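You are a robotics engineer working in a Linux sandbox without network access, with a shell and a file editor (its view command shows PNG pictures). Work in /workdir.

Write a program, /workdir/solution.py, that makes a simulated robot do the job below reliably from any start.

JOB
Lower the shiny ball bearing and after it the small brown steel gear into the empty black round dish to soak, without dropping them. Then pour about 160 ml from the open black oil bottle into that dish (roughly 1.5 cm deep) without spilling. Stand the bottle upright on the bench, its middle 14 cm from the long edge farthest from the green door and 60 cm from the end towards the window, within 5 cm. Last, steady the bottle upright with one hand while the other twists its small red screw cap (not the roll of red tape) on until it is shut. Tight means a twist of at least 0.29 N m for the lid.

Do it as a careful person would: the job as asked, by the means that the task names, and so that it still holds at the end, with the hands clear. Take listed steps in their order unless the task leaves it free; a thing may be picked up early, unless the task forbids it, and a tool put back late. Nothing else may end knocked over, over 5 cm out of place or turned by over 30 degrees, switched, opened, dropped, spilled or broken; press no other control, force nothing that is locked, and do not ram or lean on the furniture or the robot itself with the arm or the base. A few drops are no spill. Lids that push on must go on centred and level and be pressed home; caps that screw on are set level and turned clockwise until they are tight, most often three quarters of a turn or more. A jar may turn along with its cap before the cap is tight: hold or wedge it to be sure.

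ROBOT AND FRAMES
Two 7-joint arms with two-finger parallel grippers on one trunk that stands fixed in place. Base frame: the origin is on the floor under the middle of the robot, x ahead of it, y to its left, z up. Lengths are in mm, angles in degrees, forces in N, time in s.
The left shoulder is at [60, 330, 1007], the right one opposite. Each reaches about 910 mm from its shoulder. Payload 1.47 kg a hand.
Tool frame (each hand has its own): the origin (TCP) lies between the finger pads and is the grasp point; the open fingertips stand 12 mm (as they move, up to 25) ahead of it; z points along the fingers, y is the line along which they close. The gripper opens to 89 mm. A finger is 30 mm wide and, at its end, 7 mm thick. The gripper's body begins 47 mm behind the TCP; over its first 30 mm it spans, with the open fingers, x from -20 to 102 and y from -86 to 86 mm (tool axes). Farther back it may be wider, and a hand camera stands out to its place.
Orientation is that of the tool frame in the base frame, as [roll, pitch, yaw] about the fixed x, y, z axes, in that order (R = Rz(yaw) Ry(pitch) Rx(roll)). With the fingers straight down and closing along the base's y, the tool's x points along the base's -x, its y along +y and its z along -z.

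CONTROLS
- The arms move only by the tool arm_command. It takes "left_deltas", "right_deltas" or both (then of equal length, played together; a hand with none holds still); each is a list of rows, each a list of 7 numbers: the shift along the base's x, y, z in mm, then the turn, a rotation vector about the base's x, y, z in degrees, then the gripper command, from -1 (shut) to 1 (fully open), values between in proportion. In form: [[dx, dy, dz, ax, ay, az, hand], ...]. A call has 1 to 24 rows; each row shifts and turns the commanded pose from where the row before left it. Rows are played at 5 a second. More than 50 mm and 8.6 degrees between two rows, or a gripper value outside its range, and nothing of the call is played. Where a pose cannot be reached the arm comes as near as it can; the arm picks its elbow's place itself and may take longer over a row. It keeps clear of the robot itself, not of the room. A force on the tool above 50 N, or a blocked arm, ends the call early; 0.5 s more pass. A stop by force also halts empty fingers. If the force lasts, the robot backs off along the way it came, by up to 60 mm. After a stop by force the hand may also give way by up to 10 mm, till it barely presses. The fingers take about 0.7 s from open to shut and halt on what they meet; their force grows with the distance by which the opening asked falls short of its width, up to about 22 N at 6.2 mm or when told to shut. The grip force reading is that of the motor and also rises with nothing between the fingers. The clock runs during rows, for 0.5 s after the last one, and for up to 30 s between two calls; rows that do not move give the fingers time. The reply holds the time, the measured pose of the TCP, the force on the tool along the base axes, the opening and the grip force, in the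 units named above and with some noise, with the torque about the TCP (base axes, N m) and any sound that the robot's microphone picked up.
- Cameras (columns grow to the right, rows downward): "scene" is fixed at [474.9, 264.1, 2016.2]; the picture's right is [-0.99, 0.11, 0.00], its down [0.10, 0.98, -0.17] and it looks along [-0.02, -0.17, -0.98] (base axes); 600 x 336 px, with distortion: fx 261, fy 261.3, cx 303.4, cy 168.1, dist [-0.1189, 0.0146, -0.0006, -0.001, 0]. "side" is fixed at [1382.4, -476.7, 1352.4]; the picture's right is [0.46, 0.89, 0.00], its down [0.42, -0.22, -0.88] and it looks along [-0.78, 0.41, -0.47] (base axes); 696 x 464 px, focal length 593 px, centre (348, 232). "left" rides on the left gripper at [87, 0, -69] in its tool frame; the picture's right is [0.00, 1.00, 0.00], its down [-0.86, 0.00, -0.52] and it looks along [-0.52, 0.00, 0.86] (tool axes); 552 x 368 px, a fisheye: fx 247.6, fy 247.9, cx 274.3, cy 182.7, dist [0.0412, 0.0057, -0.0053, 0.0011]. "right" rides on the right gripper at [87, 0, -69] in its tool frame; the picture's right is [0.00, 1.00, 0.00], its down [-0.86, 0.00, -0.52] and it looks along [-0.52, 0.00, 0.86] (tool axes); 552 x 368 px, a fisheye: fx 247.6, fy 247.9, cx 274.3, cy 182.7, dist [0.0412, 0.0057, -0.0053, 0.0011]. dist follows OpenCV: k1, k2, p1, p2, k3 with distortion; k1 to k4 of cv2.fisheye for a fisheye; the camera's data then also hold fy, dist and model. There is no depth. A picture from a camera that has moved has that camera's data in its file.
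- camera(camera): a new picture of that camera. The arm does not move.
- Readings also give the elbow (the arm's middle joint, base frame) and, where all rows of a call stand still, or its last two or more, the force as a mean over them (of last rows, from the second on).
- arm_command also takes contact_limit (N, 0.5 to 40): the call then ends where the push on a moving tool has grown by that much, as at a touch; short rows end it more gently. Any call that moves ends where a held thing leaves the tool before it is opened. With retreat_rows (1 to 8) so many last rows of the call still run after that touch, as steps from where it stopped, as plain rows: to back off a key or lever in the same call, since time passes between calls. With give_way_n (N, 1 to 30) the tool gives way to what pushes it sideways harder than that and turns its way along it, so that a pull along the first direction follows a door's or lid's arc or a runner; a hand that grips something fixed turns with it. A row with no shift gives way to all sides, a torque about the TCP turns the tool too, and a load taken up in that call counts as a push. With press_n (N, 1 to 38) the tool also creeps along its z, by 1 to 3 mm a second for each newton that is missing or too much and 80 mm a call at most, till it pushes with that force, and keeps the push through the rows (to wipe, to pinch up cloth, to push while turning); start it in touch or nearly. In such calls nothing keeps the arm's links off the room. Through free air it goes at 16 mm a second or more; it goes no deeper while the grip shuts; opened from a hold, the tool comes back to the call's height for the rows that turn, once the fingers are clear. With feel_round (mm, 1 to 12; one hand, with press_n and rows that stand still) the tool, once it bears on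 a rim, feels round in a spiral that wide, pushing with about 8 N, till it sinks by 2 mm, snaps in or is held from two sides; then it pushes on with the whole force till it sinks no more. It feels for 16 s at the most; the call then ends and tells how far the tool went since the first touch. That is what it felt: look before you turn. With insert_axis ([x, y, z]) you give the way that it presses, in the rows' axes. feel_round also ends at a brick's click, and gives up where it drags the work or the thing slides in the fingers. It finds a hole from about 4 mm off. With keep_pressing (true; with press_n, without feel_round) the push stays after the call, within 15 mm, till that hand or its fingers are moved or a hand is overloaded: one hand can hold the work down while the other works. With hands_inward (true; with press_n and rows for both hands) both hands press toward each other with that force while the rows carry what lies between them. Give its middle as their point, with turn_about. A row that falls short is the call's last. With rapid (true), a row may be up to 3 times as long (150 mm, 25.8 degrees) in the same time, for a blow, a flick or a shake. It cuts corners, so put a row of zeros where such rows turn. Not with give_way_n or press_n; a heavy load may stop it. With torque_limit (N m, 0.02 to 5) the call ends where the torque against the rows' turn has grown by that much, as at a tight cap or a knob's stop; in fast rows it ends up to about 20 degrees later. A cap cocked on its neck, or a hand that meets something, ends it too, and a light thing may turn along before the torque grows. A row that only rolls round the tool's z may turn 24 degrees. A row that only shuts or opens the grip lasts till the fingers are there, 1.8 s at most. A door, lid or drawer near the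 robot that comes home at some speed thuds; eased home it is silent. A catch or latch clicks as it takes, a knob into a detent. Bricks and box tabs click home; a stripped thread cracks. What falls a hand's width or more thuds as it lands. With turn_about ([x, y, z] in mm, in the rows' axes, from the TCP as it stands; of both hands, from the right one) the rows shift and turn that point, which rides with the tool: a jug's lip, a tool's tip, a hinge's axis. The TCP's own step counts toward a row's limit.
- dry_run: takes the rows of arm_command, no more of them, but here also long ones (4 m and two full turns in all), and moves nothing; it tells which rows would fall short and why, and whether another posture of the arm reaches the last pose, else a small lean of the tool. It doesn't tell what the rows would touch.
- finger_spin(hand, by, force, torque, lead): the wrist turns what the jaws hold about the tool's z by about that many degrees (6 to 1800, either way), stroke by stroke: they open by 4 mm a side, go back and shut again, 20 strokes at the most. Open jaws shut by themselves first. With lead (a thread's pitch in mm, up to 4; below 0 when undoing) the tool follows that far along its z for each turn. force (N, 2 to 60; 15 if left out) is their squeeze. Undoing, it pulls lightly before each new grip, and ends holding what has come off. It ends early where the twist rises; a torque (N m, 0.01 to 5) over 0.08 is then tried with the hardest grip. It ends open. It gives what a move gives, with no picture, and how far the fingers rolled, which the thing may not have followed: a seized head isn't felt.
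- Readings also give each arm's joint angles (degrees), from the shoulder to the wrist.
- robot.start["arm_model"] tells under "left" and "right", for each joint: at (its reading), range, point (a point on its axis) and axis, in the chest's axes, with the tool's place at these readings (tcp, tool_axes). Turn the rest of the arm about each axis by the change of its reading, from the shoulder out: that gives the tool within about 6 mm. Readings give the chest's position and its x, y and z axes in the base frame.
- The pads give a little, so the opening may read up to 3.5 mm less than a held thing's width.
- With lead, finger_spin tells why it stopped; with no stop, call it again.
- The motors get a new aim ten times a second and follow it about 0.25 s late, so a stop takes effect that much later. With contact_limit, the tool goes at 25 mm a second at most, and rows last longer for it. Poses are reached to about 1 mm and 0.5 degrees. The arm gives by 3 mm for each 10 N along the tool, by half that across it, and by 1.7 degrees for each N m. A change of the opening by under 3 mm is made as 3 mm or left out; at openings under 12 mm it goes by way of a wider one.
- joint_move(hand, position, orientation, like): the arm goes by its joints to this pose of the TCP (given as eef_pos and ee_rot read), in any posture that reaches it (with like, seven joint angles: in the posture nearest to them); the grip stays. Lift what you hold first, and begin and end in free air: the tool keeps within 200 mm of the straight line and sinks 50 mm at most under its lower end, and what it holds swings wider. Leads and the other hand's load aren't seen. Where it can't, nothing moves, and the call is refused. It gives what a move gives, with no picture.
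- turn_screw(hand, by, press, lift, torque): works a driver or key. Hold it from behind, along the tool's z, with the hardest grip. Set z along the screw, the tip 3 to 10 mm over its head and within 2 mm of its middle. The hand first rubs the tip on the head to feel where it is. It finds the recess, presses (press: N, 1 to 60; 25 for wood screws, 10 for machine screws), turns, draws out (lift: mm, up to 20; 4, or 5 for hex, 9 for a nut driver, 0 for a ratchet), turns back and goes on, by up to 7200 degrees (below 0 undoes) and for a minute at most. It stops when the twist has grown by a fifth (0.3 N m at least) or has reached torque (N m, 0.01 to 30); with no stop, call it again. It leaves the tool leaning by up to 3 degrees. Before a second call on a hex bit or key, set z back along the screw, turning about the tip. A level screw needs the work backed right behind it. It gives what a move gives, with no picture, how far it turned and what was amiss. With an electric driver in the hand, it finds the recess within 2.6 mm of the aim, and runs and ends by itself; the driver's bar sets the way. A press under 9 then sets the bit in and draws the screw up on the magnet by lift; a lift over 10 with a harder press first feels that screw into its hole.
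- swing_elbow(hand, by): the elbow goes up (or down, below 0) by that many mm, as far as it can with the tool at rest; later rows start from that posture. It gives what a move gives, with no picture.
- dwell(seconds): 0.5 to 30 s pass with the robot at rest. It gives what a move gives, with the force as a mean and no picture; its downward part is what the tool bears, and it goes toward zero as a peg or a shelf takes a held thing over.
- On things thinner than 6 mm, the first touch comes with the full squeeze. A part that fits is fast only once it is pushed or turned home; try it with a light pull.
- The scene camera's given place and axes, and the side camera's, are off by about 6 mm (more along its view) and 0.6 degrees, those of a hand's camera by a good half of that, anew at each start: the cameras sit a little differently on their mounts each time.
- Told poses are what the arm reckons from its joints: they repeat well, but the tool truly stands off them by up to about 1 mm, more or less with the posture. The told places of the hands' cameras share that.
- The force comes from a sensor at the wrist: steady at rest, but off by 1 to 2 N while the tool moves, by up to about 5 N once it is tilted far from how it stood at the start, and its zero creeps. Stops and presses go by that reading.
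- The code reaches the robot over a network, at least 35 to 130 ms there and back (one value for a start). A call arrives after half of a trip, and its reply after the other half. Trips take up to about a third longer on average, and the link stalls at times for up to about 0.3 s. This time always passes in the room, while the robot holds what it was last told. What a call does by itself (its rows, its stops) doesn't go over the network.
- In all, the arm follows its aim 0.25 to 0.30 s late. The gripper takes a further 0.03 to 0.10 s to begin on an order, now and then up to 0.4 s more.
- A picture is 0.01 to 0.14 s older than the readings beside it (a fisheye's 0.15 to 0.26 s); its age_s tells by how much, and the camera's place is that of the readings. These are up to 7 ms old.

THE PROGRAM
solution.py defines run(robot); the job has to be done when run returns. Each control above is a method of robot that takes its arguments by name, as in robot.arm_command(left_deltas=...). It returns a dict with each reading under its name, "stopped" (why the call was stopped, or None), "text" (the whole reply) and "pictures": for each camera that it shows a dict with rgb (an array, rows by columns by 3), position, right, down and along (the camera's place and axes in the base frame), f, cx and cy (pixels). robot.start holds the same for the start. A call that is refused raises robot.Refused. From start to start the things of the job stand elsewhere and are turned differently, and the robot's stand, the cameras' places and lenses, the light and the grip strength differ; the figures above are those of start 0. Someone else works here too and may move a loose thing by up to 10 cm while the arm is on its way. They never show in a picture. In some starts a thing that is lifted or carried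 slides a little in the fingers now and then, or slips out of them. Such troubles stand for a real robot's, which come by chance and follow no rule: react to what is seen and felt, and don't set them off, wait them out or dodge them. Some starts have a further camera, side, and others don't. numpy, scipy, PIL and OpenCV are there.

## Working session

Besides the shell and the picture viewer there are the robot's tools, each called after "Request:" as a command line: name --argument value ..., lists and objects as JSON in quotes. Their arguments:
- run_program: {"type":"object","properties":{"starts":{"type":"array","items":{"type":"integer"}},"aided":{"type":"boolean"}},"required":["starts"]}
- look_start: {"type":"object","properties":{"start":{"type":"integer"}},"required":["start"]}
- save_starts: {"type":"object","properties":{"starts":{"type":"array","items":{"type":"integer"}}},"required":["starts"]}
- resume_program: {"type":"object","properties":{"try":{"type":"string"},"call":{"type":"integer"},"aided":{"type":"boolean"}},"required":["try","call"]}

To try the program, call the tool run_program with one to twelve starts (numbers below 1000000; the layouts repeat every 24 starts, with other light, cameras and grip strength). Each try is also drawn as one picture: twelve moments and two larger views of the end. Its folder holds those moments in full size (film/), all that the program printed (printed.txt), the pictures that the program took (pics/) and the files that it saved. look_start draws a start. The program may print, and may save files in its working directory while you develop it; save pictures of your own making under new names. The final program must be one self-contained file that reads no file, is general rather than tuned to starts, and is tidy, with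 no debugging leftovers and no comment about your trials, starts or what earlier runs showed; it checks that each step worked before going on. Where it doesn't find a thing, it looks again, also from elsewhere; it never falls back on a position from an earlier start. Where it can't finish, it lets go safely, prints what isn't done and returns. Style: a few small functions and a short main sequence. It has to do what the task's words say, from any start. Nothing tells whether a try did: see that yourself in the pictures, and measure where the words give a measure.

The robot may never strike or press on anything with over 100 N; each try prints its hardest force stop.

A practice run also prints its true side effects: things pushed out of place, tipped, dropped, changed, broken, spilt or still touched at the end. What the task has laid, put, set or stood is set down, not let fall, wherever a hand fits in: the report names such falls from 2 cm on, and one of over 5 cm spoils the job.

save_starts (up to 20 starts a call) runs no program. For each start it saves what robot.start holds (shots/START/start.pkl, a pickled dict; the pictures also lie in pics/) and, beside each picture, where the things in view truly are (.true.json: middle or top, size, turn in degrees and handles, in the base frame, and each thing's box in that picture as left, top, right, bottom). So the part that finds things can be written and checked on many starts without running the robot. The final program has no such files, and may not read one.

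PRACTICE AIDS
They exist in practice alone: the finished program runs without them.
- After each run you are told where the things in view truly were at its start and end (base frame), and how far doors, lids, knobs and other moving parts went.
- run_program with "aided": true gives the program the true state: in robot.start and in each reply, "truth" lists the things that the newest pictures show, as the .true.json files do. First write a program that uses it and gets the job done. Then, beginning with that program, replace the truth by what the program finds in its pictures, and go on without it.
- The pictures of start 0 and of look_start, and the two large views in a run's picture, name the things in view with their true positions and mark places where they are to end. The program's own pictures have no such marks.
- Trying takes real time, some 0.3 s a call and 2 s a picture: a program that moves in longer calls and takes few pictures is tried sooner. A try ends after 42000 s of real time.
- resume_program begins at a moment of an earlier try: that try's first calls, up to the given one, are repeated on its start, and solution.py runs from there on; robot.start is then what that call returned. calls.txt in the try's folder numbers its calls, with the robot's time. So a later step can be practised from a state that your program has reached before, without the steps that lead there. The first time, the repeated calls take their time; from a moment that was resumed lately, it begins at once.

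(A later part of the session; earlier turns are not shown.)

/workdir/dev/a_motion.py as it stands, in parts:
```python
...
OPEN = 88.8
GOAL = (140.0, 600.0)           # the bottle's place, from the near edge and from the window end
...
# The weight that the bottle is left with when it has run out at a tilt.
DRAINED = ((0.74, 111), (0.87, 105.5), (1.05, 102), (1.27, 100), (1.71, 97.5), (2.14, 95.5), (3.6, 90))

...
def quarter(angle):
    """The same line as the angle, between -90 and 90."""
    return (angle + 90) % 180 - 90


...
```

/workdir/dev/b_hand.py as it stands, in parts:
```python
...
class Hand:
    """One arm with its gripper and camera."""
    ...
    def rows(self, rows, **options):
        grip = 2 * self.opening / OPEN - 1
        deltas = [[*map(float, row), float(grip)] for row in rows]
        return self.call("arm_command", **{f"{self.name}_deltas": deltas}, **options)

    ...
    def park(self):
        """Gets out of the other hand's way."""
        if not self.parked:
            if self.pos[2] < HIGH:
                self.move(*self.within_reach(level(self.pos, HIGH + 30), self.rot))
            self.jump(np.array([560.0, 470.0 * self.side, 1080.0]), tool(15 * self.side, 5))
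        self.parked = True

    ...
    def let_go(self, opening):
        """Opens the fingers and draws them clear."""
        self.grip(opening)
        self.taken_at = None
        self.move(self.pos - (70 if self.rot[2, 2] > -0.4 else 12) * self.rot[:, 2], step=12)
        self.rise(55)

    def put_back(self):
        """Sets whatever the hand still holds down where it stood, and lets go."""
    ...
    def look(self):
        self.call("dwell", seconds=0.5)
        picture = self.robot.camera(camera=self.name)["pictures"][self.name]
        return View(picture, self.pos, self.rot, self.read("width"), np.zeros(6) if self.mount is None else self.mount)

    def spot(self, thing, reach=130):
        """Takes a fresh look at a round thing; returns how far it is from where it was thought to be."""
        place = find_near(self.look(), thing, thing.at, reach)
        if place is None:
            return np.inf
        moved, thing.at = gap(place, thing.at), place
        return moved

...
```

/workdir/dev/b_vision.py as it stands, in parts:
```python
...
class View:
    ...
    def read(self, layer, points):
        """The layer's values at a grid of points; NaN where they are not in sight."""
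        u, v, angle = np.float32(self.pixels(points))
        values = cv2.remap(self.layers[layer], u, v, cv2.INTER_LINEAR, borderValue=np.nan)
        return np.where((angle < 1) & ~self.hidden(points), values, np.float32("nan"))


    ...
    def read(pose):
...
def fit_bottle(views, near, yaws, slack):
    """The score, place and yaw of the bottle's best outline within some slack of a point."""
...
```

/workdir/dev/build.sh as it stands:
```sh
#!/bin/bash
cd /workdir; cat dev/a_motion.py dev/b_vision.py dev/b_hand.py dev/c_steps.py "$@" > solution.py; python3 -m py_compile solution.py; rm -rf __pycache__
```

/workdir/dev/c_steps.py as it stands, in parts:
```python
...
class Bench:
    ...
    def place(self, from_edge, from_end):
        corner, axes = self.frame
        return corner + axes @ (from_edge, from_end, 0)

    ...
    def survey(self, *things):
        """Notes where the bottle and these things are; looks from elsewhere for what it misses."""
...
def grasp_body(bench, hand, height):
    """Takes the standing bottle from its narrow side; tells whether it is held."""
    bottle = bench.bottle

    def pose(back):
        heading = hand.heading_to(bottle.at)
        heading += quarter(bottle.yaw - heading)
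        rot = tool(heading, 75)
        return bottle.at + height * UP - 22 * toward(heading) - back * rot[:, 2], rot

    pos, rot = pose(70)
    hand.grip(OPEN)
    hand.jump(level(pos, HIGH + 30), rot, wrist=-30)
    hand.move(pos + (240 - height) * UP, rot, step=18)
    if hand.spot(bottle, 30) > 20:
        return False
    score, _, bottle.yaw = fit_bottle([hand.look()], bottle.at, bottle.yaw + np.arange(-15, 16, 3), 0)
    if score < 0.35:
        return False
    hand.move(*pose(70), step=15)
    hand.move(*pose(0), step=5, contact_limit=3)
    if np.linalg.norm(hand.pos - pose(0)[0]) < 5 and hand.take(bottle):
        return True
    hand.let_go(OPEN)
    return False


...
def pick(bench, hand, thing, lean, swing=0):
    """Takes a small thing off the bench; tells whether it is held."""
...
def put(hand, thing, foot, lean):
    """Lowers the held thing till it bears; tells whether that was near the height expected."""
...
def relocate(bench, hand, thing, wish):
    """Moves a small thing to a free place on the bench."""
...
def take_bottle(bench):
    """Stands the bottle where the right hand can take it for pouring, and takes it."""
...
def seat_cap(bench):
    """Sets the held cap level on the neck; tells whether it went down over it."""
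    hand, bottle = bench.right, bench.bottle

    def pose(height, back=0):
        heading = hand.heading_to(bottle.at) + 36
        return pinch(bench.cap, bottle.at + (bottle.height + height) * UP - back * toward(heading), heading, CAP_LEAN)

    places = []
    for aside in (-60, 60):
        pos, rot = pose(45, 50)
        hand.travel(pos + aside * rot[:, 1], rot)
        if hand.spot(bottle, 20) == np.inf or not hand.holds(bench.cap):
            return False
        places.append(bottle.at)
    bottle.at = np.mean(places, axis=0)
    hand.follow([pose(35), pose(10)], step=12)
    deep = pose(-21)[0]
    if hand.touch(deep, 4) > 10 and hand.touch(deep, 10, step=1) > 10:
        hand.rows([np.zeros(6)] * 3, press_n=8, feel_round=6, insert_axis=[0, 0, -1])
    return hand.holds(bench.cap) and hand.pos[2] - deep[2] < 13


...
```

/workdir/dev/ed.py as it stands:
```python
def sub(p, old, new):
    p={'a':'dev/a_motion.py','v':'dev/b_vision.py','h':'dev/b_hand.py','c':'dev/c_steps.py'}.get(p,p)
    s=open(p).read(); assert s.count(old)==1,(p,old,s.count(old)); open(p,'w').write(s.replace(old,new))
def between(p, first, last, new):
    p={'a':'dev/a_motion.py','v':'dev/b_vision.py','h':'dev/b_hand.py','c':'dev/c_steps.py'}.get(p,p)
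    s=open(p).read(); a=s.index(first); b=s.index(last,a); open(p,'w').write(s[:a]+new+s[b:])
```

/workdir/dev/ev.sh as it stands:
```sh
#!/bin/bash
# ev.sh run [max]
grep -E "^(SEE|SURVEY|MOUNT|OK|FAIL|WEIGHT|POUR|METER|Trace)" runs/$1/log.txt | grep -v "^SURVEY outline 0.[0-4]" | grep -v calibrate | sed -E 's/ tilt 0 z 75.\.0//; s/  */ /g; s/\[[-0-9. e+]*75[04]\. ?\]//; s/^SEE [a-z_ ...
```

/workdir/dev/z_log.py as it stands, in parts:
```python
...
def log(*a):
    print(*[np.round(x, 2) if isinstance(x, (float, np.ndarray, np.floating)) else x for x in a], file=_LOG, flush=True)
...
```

```bash
cd /workdir; cat > /tmp/e2.py <<'E'
import sys; sys.path.insert(0,'dev')
from ed import *
sub('a','DRAINED = ((0.74, 111), (0.87, 105.5), (1.05, 102), (1.27, 100), (1.71, 97.5), (2.14, 95.5), (3.6, 90))',
 'DRAINED = ((0.76, 111), (0.89, 105.5), (1.09, 102), (1.29, 100), (1.75, 97.5), (2.16, 95.5), (3.6, 90))')
sub('c','''    if hand.spot(bottle, 30) > 20:
        return False
    score, _, bottle.yaw = fit_bottle([hand.look()], bottle.at, bottle.yaw + np.arange(-15, 16, 3), 0)
    if score < 0.35:
        return False
''','''    if hand.spot(bottle, 30) == np.inf:
        return False
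    noted, bottle.yaw = bottle.yaw, fit_bottle([hand.look()], bottle.at, range(0, 180, 6), 0)[2]
    if abs(quarter(bottle.yaw - noted)) > 20:
        return False
''')
sub('c','hand.spot(bottle, 20) == np.inf','hand.spot(bottle, 30) == np.inf')
E
python3 /tmp/e2.py
cat > dev/y_test.py <<'E'

if 200 <= _START < 300:
    def pour_oil(bench):
        if _START in (229, 232):
            take_bottle(bench); bench.right.let_go(OPEN)
    _lower = lower_part
    def lower_part(bench, part):
        if _START in (218, 221, 227) and part is bench.bearing:
            relocate(bench, bench.left, part, bench.place(100, GOAL[1]))
        if _START in (219, 231, 218, 222): _lower(bench, part)
    _stand = stand_bottle; _once = []
    def stand_bottle(bench):
        if _START in (221, 227) and not _once:
            _once.append(1); relocate(bench, bench.right, bench.cap, bench.place(GOAL[0] - 20, GOAL[1] - 200))
        if _START == 236 and not _once:
            _once.append(1)
            for _ in range(2):
                h = bench.right; bench.left.park(); spot = bench.place(GOAL[0] - 30, GOAL[1] - 110)
                if pick(bench, h, bench.cap, 20) and put(h, bench.cap, spot, 20):
                    h.taken_at = None; h.put_back(); bench.survey(bench.cap); break
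        _stand(bench)
    _rows = Hand.rows; _slipped = []
    def _slip_rows(self, rows, **k):
        st = [x.name for x in _tb.extract_stack()]
        part = {219: 'spot_dish' in st, 222: 'rise' in st and 'pick' in st and 'let_go' not in st, 231: 'put' in st and self.read('width') > 36 and 'contact_limit' in k,
                225: 'seat_cap' in st, 228: 'rise' in st and 'cap_bottle' in st and 'pick' in st,
                229: 'carry_by_neck' in st and 'follow' in st and 'move' not in st and 'travel' not in st,
                232: 'carry_by_neck' in st and 'follow' in st and 'move' not in st and 'travel' not in st}.get(_START)
        if part and not _slipped and self.opening == 0 and self.read('width') > 20:
            _slipped.append(1); log('FAIL', 'SLIP')
            _rows(self, rows[:{229: 2, 232: len(rows) // 2, 228: 2, 222: 2}.get(_START, 1)], **k)
            self.opening = self.read('width') + 14; _rows(self, [np.zeros(6)] * 3); self.opening = 0; _rows(self, [np.zeros(6)])
            return 'slipped'
        return _rows(self, rows, **k)
    Hand.rows = _slip_rows
E
dev/build.sh dev/z_log.py dev/y_test.py
```

```text
(no output)
```

Request:
run_program --starts '[218,221,227,219,222,231,225,228,229,232,236]' --aided true

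```text
start 218: the program ran to its end; ended at 360 s after 221 calls; force stops 0; side effects: none; picture: runs/017_start218/film.png
truly, at the start (base frame, mm): new ball bearing middle [695.0, 114.0, 755.0], turned 92.0 degrees; black parts dish middle [819.0, -201.0, 773.0], turned 101.0 degrees; steel gear middle [661.0, -294.0, 756.0], turned -74.0 degrees; oil bottle middle [637.0, 334.0, 861.0], turned -37.0 degrees; bare back strip top [630.0, 100.0, 750.0], turned 90.0 degrees; lid middle [600.0, -150.0, 761.0], turned 90.0 degrees
truly, at the end (base frame, mm): new ball bearing middle [843.0, -197.0, 759.0], turned 57.0 degrees; black parts dish middle [819.0, -201.0, 773.0], turned 101.0 degrees; steel gear middle [803.0, -204.0, 760.0], turned -67.0 degrees; oil bottle middle [641.0, 1.0, 861.0], turned -33.0 degrees; bare back strip top [630.0, 100.0, 750.0], turned 90.0 degrees
truly, parts that move: cooler motor shaft turns from 0 (shut) to 360 (open) degrees: -0 at the start, -0 to -0 on the way, -0 at the end; tester dial turns from 0 (shut) to 110 (open) degrees: 0 at the start, 0 to 0 on the way, 0 at the end

start 221: the program ran to its end; ended at 347 s after 217 calls; force stops 0; side effects: none; picture: runs/017_start221/film.png
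truly, at the start (base frame, mm): new ball bearing middle [632.0, 79.0, 755.0], turned -177.0 degrees; black parts dish middle [851.0, -58.0, 773.0], turned -57.0 degrees; steel gear middle [657.0, -201.0, 756.0], turned 93.0 degrees; oil bottle middle [713.0, 371.0, 861.0], turned 122.0 degrees; bare back strip top [630.0, 150.0, 750.0], turned 90.0 degrees; lid middle [600.0, -100.0, 761.0], turned 90.0 degrees
truly, at the end (base frame, mm): new ball bearing middle [582.0, 16.0, 755.0], turned 176.0 degrees; black parts dish middle [851.0, -58.0, 773.0], turned -57.0 degrees; steel gear middle [657.0, -201.0, 756.0], turned 93.0 degrees; oil bottle middle [668.0, 46.0, 861.0], turned 145.0 degrees; bare back strip top [630.0, 150.0, 750.0], turned 90.0 degrees
truly, parts that move: cooler motor shaft turns from 0 (shut) to 360 (open) degrees: -0 at the start, -0 to -0 on the way, -0 at the end; tester dial turns from 0 (shut) to 110 (open) degrees: 0 at the start, 0 to 0 on the way, 0 at the end

start 227: the program ran to its end; ended at 356 s after 216 calls; force stops 0; side effects: none; picture: runs/017_start227/film.png
truly, at the start (base frame, mm): new ball bearing middle [626.0, 56.0, 755.0], turned -135.0 degrees; black parts dish middle [800.0, 50.0, 773.0], turned 90.0 degrees; steel gear middle [594.0, -217.0, 756.0], turned 68.0 degrees; oil bottle middle [582.0, 345.0, 861.0], turned 79.0 degrees; bare back strip top [630.0, 150.0, 750.0], turned 90.0 degrees
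truly, at the end (base frame, mm): new ball bearing middle [597.0, -13.0, 755.0], turned -141.0 degrees; black parts dish middle [800.0, 50.0, 773.0], turned 90.0 degrees; steel gear middle [594.0, -217.0, 756.0], turned 68.0 degrees; oil bottle middle [653.0, 63.0, 861.0], turned 147.0 degrees; bare back strip top [630.0, 150.0, 750.0], turned 90.0 degrees; lid middle [653.0, 63.0, 966.0], turned -112.0 degrees
truly, parts that move: cooler motor shaft turns from 0 (shut) to 360 (open) degrees: -0 at the start, -0 to -0 on the way, -0 at the end; tester dial turns from 0 (shut) to 110 (open) degrees: 0 at the start, 0 to 0 on the way, 0 at the end

start 219: the program ran to its end; ended at 340 s after 220 calls; force stops 0; side effects: none; picture: runs/017_start219/film.png
truly, at the start (base frame, mm): new ball bearing middle [572.0, -245.0, 755.0], turned 172.0 degrees; black parts dish middle [846.0, -194.0, 773.0], turned 7.0 degrees; steel gear middle [520.0, -94.0, 756.0], turned -15.0 degrees; oil bottle middle [700.0, 265.0, 861.0], turned -152.0 degrees; bare back strip top [630.0, 100.0, 750.0], turned 90.0 degrees
truly, at the end (base frame, mm): new ball bearing middle [869.0, -191.0, 759.0], turned -179.0 degrees; black parts dish middle [846.0, -194.0, 773.0], turned 7.0 degrees; steel gear middle [828.0, -198.0, 760.0], turned -34.0 degrees; oil bottle middle [643.0, -2.0, 861.0], turned 144.0 degrees; bare back strip top [630.0, 100.0, 750.0], turned 90.0 degrees
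truly, parts that move: tester dial turns from 0 (shut) to 110 (open) degrees: 0 at the start, 0 to 0 on the way, 0 at the end; cooler motor shaft turns from 0 (shut) to 360 (open) degrees: -0 at the start, -0 to -0 on the way, -0 at the end

start 222: the program ran to its end; ended at 338 s after 217 calls; force stops 0; side effects: none; picture: runs/017_start222/film.png
truly, at the start (base frame, mm): new ball bearing middle [547.0, 3.0, 755.0], turned -23.0 degrees; black parts dish middle [744.0, -140.0, 773.0], turned -165.0 degrees; steel gear middle [580.0, -260.0, 756.0], turned -67.0 degrees; oil bottle middle [606.0, 239.0, 861.0], turned -94.0 degrees; bare back strip top [580.0, 100.0, 750.0], turned 90.0 degrees; lid middle [550.0, -150.0, 761.0], turned 90.0 degrees
truly, at the end (base frame, mm): new ball bearing middle [767.0, -133.0, 759.0], turned -38.0 degrees; black parts dish middle [744.0, -140.0, 773.0], turned -165.0 degrees; steel gear middle [729.0, -145.0, 760.0], turned -60.0 degrees; oil bottle middle [589.0, 2.0, 861.0], turned -41.0 degrees; bare back strip top [580.0, 100.0, 750.0], turned 90.0 degrees; tester dial middle [874.0, 535.0, 788.0], turned to 0.0 degrees (shut 0.0, open 110.0); yellow tester middle [860.0, 535.0, 766.0], turned 90.0 degrees; cooler motor shaft middle [893.0, 358.0, 810.0], turned to -0.0 degrees (shut 0.0, open 360.0); red test probe middle [830.0, 598.0, 756.0], turned -180.0 degrees
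truly, parts that move: tester dial turns from 0 (shut) to 110 (open) degrees: 0 at the start, 0 to 0 on the way, 0 at the end; cooler motor shaft turns from 0 (shut) to 360 (open) degrees: -0 at the start, -0 to -0 on the way, -0 at the end

start 231: the program ran to its end; ended at 318 s after 199 calls; force stops 0; side effects: steel gear was dropped, not set down; picture: runs/017_start231/film.png
truly, at the start (base frame, mm): new ball bearing middle [736.0, -301.0, 755.0], turned -126.0 degrees; black parts dish middle [809.0, -39.0, 773.0], turned -82.0 degrees; steel gear middle [677.0, -150.0, 756.0], turned 20.0 degrees; oil bottle middle [613.0, 308.0, 861.0], turned 56.0 degrees; bare back strip top [630.0, 100.0, 750.0], turned 90.0 degrees
truly, at the end (base frame, mm): new ball bearing middle [831.0, -29.0, 759.0], turned -108.0 degrees; black parts dish middle [809.0, -39.0, 773.0], turned -82.0 degrees; steel gear middle [795.0, -40.0, 760.0], turned 28.0 degrees; oil bottle middle [643.0, -2.0, 861.0], turned 144.0 degrees; bare back strip top [630.0, 100.0, 750.0], turned 90.0 degrees
truly, parts that move: cooler motor shaft turns from 0 (shut) to 360 (open) degrees: -0 at the start, -0 to -0 on the way, -0 at the end; tester dial turns from 0 (shut) to 110 (open) degrees: 0 at the start, 0 to 0 on the way, 0 at the end

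start 225: the program ran to its end; ended at 485 s after 344 calls; force stops 0; side effects: none; picture: runs/017_start225/film.png
truly, at the start (base frame, mm): new ball bearing middle [680.0, -176.0, 755.0], turned 87.0 degrees; black parts dish middle [837.0, -193.0, 773.0], turned -127.0 degrees; steel gear middle [528.0, -178.0, 756.0], turned 26.0 degrees; oil bottle middle [678.0, 86.0, 861.0], turned 119.0 degrees; bare back strip top [630.0, 50.0, 750.0], turned 90.0 degrees; lid middle [600.0, -200.0, 761.0], turned 90.0 degrees
truly, at the end (base frame, mm): new ball bearing middle [680.0, -176.0, 755.0], turned 87.0 degrees; black parts dish middle [837.0, -193.0, 773.0], turned -127.0 degrees; steel gear middle [528.0, -178.0, 756.0], turned 26.0 degrees; oil bottle middle [643.0, -46.0, 861.0], turned 138.0 degrees; bare back strip top [630.0, 50.0, 750.0], turned 90.0 degrees; lid middle [598.0, -210.0, 770.0], turned 175.0 degrees
truly, parts that move: tester dial turns from 0 (shut) to 110 (open) degrees: 0 at the start, 0 to 0 on the way, 0 at the end; cooler motor shaft turns from 0 (shut) to 360 (open) degrees: -0 at the start, -0 to -0 on the way, -0 at the end
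Not done: capping the bottle (the cap could not be put on).

start 228: the program ran to its end; ended at 347 s after 218 calls; force stops 0; side effects: none; picture: runs/017_start228/film.png
truly, at the start (base frame, mm): new ball bearing middle [604.0, -307.0, 755.0], turned 173.0 degrees; black parts dish middle [839.0, -157.0, 773.0], turned 47.0 degrees; steel gear middle [707.0, -316.0, 756.0], turned -112.0 degrees; oil bottle middle [729.0, 312.0, 861.0], turned -133.0 degrees; bare back strip top [630.0, 50.0, 750.0], turned 90.0 degrees
truly, at the end (base frame, mm): new ball bearing middle [604.0, -307.0, 755.0], turned 173.0 degrees; black parts dish middle [839.0, -157.0, 773.0], turned 47.0 degrees; steel gear middle [707.0, -316.0, 756.0], turned -112.0 degrees; oil bottle middle [641.0, -47.0, 861.0], turned 142.0 degrees; bare back strip top [630.0, 50.0, 750.0], turned 90.0 degrees; lid middle [641.0, -47.0, 966.0], turned -111.0 degrees
truly, parts that move: tester dial turns from 0 (shut) to 110 (open) degrees: 0 at the start, 0 to 0 on the way, 0 at the end; cooler motor shaft turns from 0 (shut) to 360 (open) degrees: -0 at the start, -0 to -0 on the way, -0 at the end

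start 229: the program ran to its end; ended at 377 s after 228 calls; force stops 0; side effects: none; picture: runs/017_start229/film.png
truly, at the start (base frame, mm): new ball bearing middle [735.0, -9.0, 755.0], turned -135.0 degrees; black parts dish middle [839.0, -147.0, 773.0], turned -176.0 degrees; steel gear middle [580.0, -285.0, 756.0], turned 89.0 degrees; oil bottle middle [720.0, 143.0, 861.0], turned 170.0 degrees; bare back strip top [630.0, 100.0, 750.0], turned 90.0 degrees; lid middle [600.0, -150.0, 761.0], turned 90.0 degrees
truly, at the end (base frame, mm): new ball bearing middle [735.0, -9.0, 755.0], turned -135.0 degrees; black parts dish middle [839.0, -147.0, 773.0], turned -176.0 degrees; steel gear middle [580.0, -285.0, 756.0], turned 89.0 degrees; oil bottle middle [644.0, 4.0, 861.0], turned 143.0 degrees; bare back strip top [630.0, 100.0, 750.0], turned 90.0 degrees
truly, parts that move: cooler motor shaft turns from 0 (shut) to 360 (open) degrees: -0 at the start, -0 to -0 on the way, -0 at the end; tester dial turns from 0 (shut) to 110 (open) degrees: 0 at the start, 0 to 0 on the way, 0 at the end

start 232: the program ran to its end; ended at 350 s after 226 calls; force stops 0; side effects: none; picture: runs/017_start232/film.png
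truly, at the start (base frame, mm): new ball bearing middle [745.0, 110.0, 755.0], turned 160.0 degrees; black parts dish middle [869.0, -96.0, 773.0], turned 105.0 degrees; steel gear middle [755.0, -300.0, 756.0], turned -120.0 degrees; oil bottle middle [794.0, 364.0, 861.0], turned -51.0 degrees; bare back strip top [680.0, 100.0, 750.0], turned 90.0 degrees
truly, at the end (base frame, mm): new ball bearing middle [745.0, 110.0, 755.0], turned 160.0 degrees; black parts dish middle [869.0, -96.0, 773.0], turned 105.0 degrees; steel gear middle [755.0, -300.0, 756.0], turned -120.0 degrees; oil bottle middle [691.0, -9.0, 861.0], turned -40.0 degrees; bare back strip top [680.0, 100.0, 750.0], turned 90.0 degrees
truly, parts that move: cooler motor shaft turns from 0 (shut) to 360 (open) degrees: -0 at the start, -0 to -0 on the way, -0 at the end; tester dial turns from 0 (shut) to 110 (open) degrees: 0 at the start, 0 to 0 on the way, 0 at the end

start 236: the program ran to its end; ended at 194 s after 133 calls; force stops 0; side effects: none; picture: runs/017_start236/film.png
truly, at the start (base frame, mm): new ball bearing middle [561.0, -2.0, 755.0], turned 137.0 degrees; black parts dish middle [805.0, -127.0, 773.0], turned -178.0 degrees; steel gear middle [503.0, -281.0, 756.0], turned -161.0 degrees; oil bottle middle [548.0, 344.0, 861.0], turned -148.0 degrees; bare back strip top [580.0, 100.0, 750.0], turned 90.0 degrees; lid middle [550.0, -150.0, 761.0], turned 90.0 degrees
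truly, at the end (base frame, mm): new ball bearing middle [561.0, -2.0, 755.0], turned 137.0 degrees; black parts dish middle [805.0, -127.0, 773.0], turned -178.0 degrees; steel gear middle [503.0, -281.0, 756.0], turned -161.0 degrees; oil bottle middle [548.0, 344.0, 861.0], turned -148.0 degrees; bare back strip top [580.0, 100.0, 750.0], turned 90.0 degrees; lid middle [572.0, -198.0, 761.0], turned 85.0 degrees; tester dial middle [874.0, 535.0, 788.0], turned to 0.0 degrees (shut 0.0, open 110.0); yellow tester middle [860.0, 535.0, 766.0], turned 90.0 degrees; cooler motor shaft middle [893.0, 358.0, 810.0], turned to -0.0 degrees (shut 0.0, open 360.0); red test probe middle [830.0, 598.0, 756.0], turned -180.0 degrees
truly, parts that move: tester dial turns from 0 (shut) to 110 (open) degrees: 0 at the start, 0 to 0 on the way, 0 at the end; cooler motor shaft turns from 0 (shut) to 360 (open) degrees: -0 at the start, -0 to -0 on the way, -0 at the end
Not done: standing the bottle in its place, capping the bottle (the bottle's place is taken).
```

```bash
cd /workdir; dev/ev.sh 017_start225 30 520; echo ======; dev/ev.sh 017_start236 30 520; echo =====; dev/ev.sh 017_start231 8 520; echo ====; dev/ev.sh 017_start228 8 520
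```

```text
SV bench  0.0 | SV outline 0.56  -61.0 err [ 4.5 -0.5] tyaw 119.0 | SV outline 0.55  -62.0 err [ 4. -1.] tyaw 119.0 | SV outline 0.53  -66.5 err [ 7. -7.5] tyaw 119.0 | SV dish 0.65  err [ 4.5 -2.6] tyaw -127.0 | SV cap 0.8  err [3.1 1. ] tyaw 90.0 | SV bearing 0.92  err [2.5 2.1] tyaw 87.0 | SV gear 0.9  err [2.4 0.6] tyaw 26.0 | MOUNT [-3.43 0.66 3.41 -0.01 -0.27 0.06] | SEE carry_by_neck bottle 0.88  moved 3.95 err [ 0.6 -0.2] tyaw 119.0 | SEE carry_by_neck bottle 0.93  moved 1.57 err [ 0.6 -0.5] tyaw 139.0 | OK
SEE grasp_body bottle 0.89  moved 2.31 err [-1.4 0.7] tyaw 139.0 | SEE outline 0.67  -40.5 err [-1.4 0.7] tyaw 139.0 | OK grasp_body | 
MOUNT [-3.65 0.5 -2.52 -0.22 -0.15 -0.01] | SEE pick cap 0.93  moved 6.45 err [-0.8 -0.9] tyaw 90.0 | OK pick | 
FAIL SLIP | 
SEE seat_cap bottle 0.0 None moved None  | FAIL seat_cap | 
SV bench  0.0 | SV outline 0.68  -43.0 err [ 2. -0.5] tyaw 139.0 | SV outline 0.68  -43.0 err [ 1.5 -0. ] tyaw 139.0 | SV cap 0.85  err [-2.3 -9.7] tyaw 175.0 tilt 90 z 750.0 | SEE grasp_body bottle 0.91  moved 3.17 err [-1. 0.4] tyaw 139.0 | SEE outline 0.65  -40.0 err [-1. 0.4] tyaw 139.0 | OK grasp_body | 
SEE pick cap 0.48 None moved None  | FAIL pick | 
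SV bench  0.0 | SV outline 0.69  -43.0 err [1. 0.] tyaw 139.0 | SV outline 0.68  -42.0 err [1. 0.] tyaw 139.0 | SV cap 0.83  err [-2.1 -9.6] tyaw 175.0 tilt 90 z 750.0 | SEE grasp_body bottle 0.91  moved 2.19 err [-1.2 -0.1] tyaw 139.0 | SEE outline 0.66  -40.5 err [-1.2 -0.1] tyaw 139.0 | OK grasp_body | 
SEE pick cap 0.49 None moved None  | FAIL pick | 
SV bench  0.0 | SV outline 0.69  -42.5 err [1. 0.] tyaw 139.0 | SV outline 0.69  -42.5 err [1. 0.] tyaw 139.0 | SV cap 0.84  err [ -2.2 -10.3] tyaw 175.0 tilt 90 z 750.0 | SEE grasp_body bottle 0.91  moved 2.17 err [-1.1 0.4] tyaw 139.0 | SEE outline 0.65  -41.0 err [-1.1 0.4] tyaw 139.0 | OK grasp_body | 
SEE pick cap 0.49 None moved None  | FAIL pick | 
SV bench  0.0 | SV outline 0.69  -43.0 err [2. 0.] tyaw 139.0 | SV outline 0.64  -42.0 err [-0.5 0.5] tyaw 139.0 | SV cap 0.83  err [-2.1 -9.9] tyaw 175.0 tilt 90 z 750.0 | SEE grasp_body bottle 0.91  moved 2.66 err [-0.6 -0.2] tyaw 139.0 | SEE outline 0.64  -41.5 err [-0.6 -0.2] tyaw 139.0 | OK grasp_body | 
SEE pick cap 0.48 None moved None  | FAIL pick | 
SV bench  0.0 | SV outline 0.69  -42.5 err [1.5 1. ] tyaw 138.0 | SV cap 0.83  err [-2. -9.6] tyaw 175.0 tilt 90 z 750.0 | 

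======
SV bench  0.0 | SV outline 0.84  34.0 err [ 0.5 -4.5] tyaw -148.0 | SV dish 0.75  err [-1.6 -4. ] tyaw -178.0 | SV cap 0.83  err [-2.1 -1.3] tyaw 90.0 | SV bearing 0.93  err [-0.6 -2.4] tyaw 137.0 | SV gear 0.84  err [ 0.5 -2.6] tyaw -161.0 | MOUNT [-1.17 0.37 -2.18 -0.05 -0.08 -0.02] | SEE pick cap 0.97  moved 3.34 err [ 0.8 -1.7] tyaw 90.0 | OK pick | 
OK put | 
SV bench  0.0 | SV outline 0.82  36.0 err [ 0. -5.5] tyaw -148.0 | SV cap 0.77  err [-2.3 -4.1] tyaw 95.0 | SEE pick cap 0.99  moved 4.15 err [ 1.2 -1.9] tyaw 95.0 | OK pick | 
OK put | 
SV bench  0.0 | SV outline 0.83  36.0 err [ 0.5 -5. ] tyaw -148.0 | SV cap 0.85  err [-3.3 -2. ] tyaw 85.0 | 

=====
SV bench  0.0 | SV outline 0.74  55.5 err [-1. 0.5] tyaw 56.0 | SV outline 0.65  52.0 err [-1.5 3.5] tyaw 56.0 | SV dish 0.76  err [-3.5 0.9] tyaw -82.0 | SV cap 0.86  err [-2.7 2.7] tyaw 90.0 | SV bearing 0.94  err [-3.8 0.8] tyaw -126.0 | SV gear 0.92  err [-4.5 -0.1] tyaw 20.0 | MOUNT [ 2.16 2.24 -1.86 0.18 0.13 -0.04] | SEE pick bearing 0.98  moved 2.43 err [-0.6 -0.1] tyaw -126.0 | OK pick | 
SEE spot_dish dish 0.83  moved 2.87 err [-0.7 0.3] tyaw -82.0 | OK put | 
SEE spot_dish dish 0.82  moved 0.24 err [-0.6 0.1] tyaw -82.0 | SEE carry_to_dish bearing 0.99  moved 0.72 err [-0.3 -0.3] tyaw -108.0 | OK carry_to_dish | 
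SEE pick gear 0.91  moved 4.34 err [-0.2 -0.2] tyaw 20.0 | OK pick | 
SEE spot_dish dish 0.82  moved 0.59 err [-0.6 0.7] tyaw -82.0 | SEE carry_to_dish bearing 0.99  moved 0.54 err [-0.3 -0.1] tyaw -108.0 | FAIL SLIP | 
FAIL put | 
FAIL carry_to_dish | 
SV bench  0.0 | SV outline 0.73  53.5 err [-0.5 1.5] tyaw 56.0 | SV outline 0.51  43.0 err [-3.5 7. ] tyaw 56.0 | SV outline 0.72  54.0 err [0. 1.5] tyaw 56.0 | SV dish 0.79  err [-2.1 1.6] tyaw -82.0 | SV gear 0.82  err [-1.3 2.6] tyaw 28.0 | MOUNT [ 1.95 0.68 -4.75 -0.08 0.34 -0.02] | SEE carry_by_neck bottle 0.99  moved 1.89 err [0.2 0.7] tyaw 56.0 | SEE carry_by_neck bottle 0.98  moved 2.49 err [-0.1 -0.6] tyaw 146.0 | OK carry_by_neck | 

====
SV bench  0.0 | SV bench  0.0 | SV dish 0.7  err [-1.5 0.7] tyaw 47.0 | SV cap 0.77  err [-2.6 3.3] tyaw 90.0 | SV bearing 0.9  err [-5.5 3. ] tyaw 173.0 | SV gear 0.92  err [-5.8 1.9] tyaw -112.0 | MOUNT [-3.04 4.82 -0.7 0.16 -0.01 -0.04] | SEE carry_by_neck bottle 0.87  moved 5.64 err [0.7 0.7] tyaw -133.0 | SEE carry_by_neck bottle 0.95  moved 0.83 err [ 0.2 -0.2] tyaw 145.0 | OK carry_by_neck | 
SEE grasp_body bottle 0.97  moved 0.74 err [-0.5 -0. ] tyaw 145.0 | SEE outline 0.6  -36.5 err [-0.5 -0. ] tyaw 145.0 | OK grasp_body | 
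MOUNT [ 2.02 3.13 0.19 -0.14 0.04 -0.03] | SEE pick cap 0.94  moved 4.53 err [-1.2 -1. ] tyaw 90.0 | FAIL SLIP | 
FAIL pick | 
SV bench  0.0 | SV outline 0.71  -37.0 err [-1. 0.5] tyaw 145.0 | SV outline 0.71  -37.5 err [-1. 0.5] tyaw 145.0 | SV cap 0.81  err [-1.9 0.3] tyaw 90.0 | SEE grasp_body bottle 0.96  moved 0.36 err [-0.6 0.5] tyaw 145.0 | SEE outline 0.56  -37.5 err [-0.6 0.5] tyaw 145.0 | OK grasp_body | 
SEE pick cap 0.94  moved 1.58 err [-1.6 -1.2] tyaw 90.0 | OK pick | 
SEE seat_cap bottle 0.97  moved 0.79 err [0. 0.1] tyaw 145.0 | SEE seat_cap bottle 0.96  moved 0.83 err [ 0.2 -0.8] tyaw 145.0 | OK seat_cap | 
OK twist_cap | 
```

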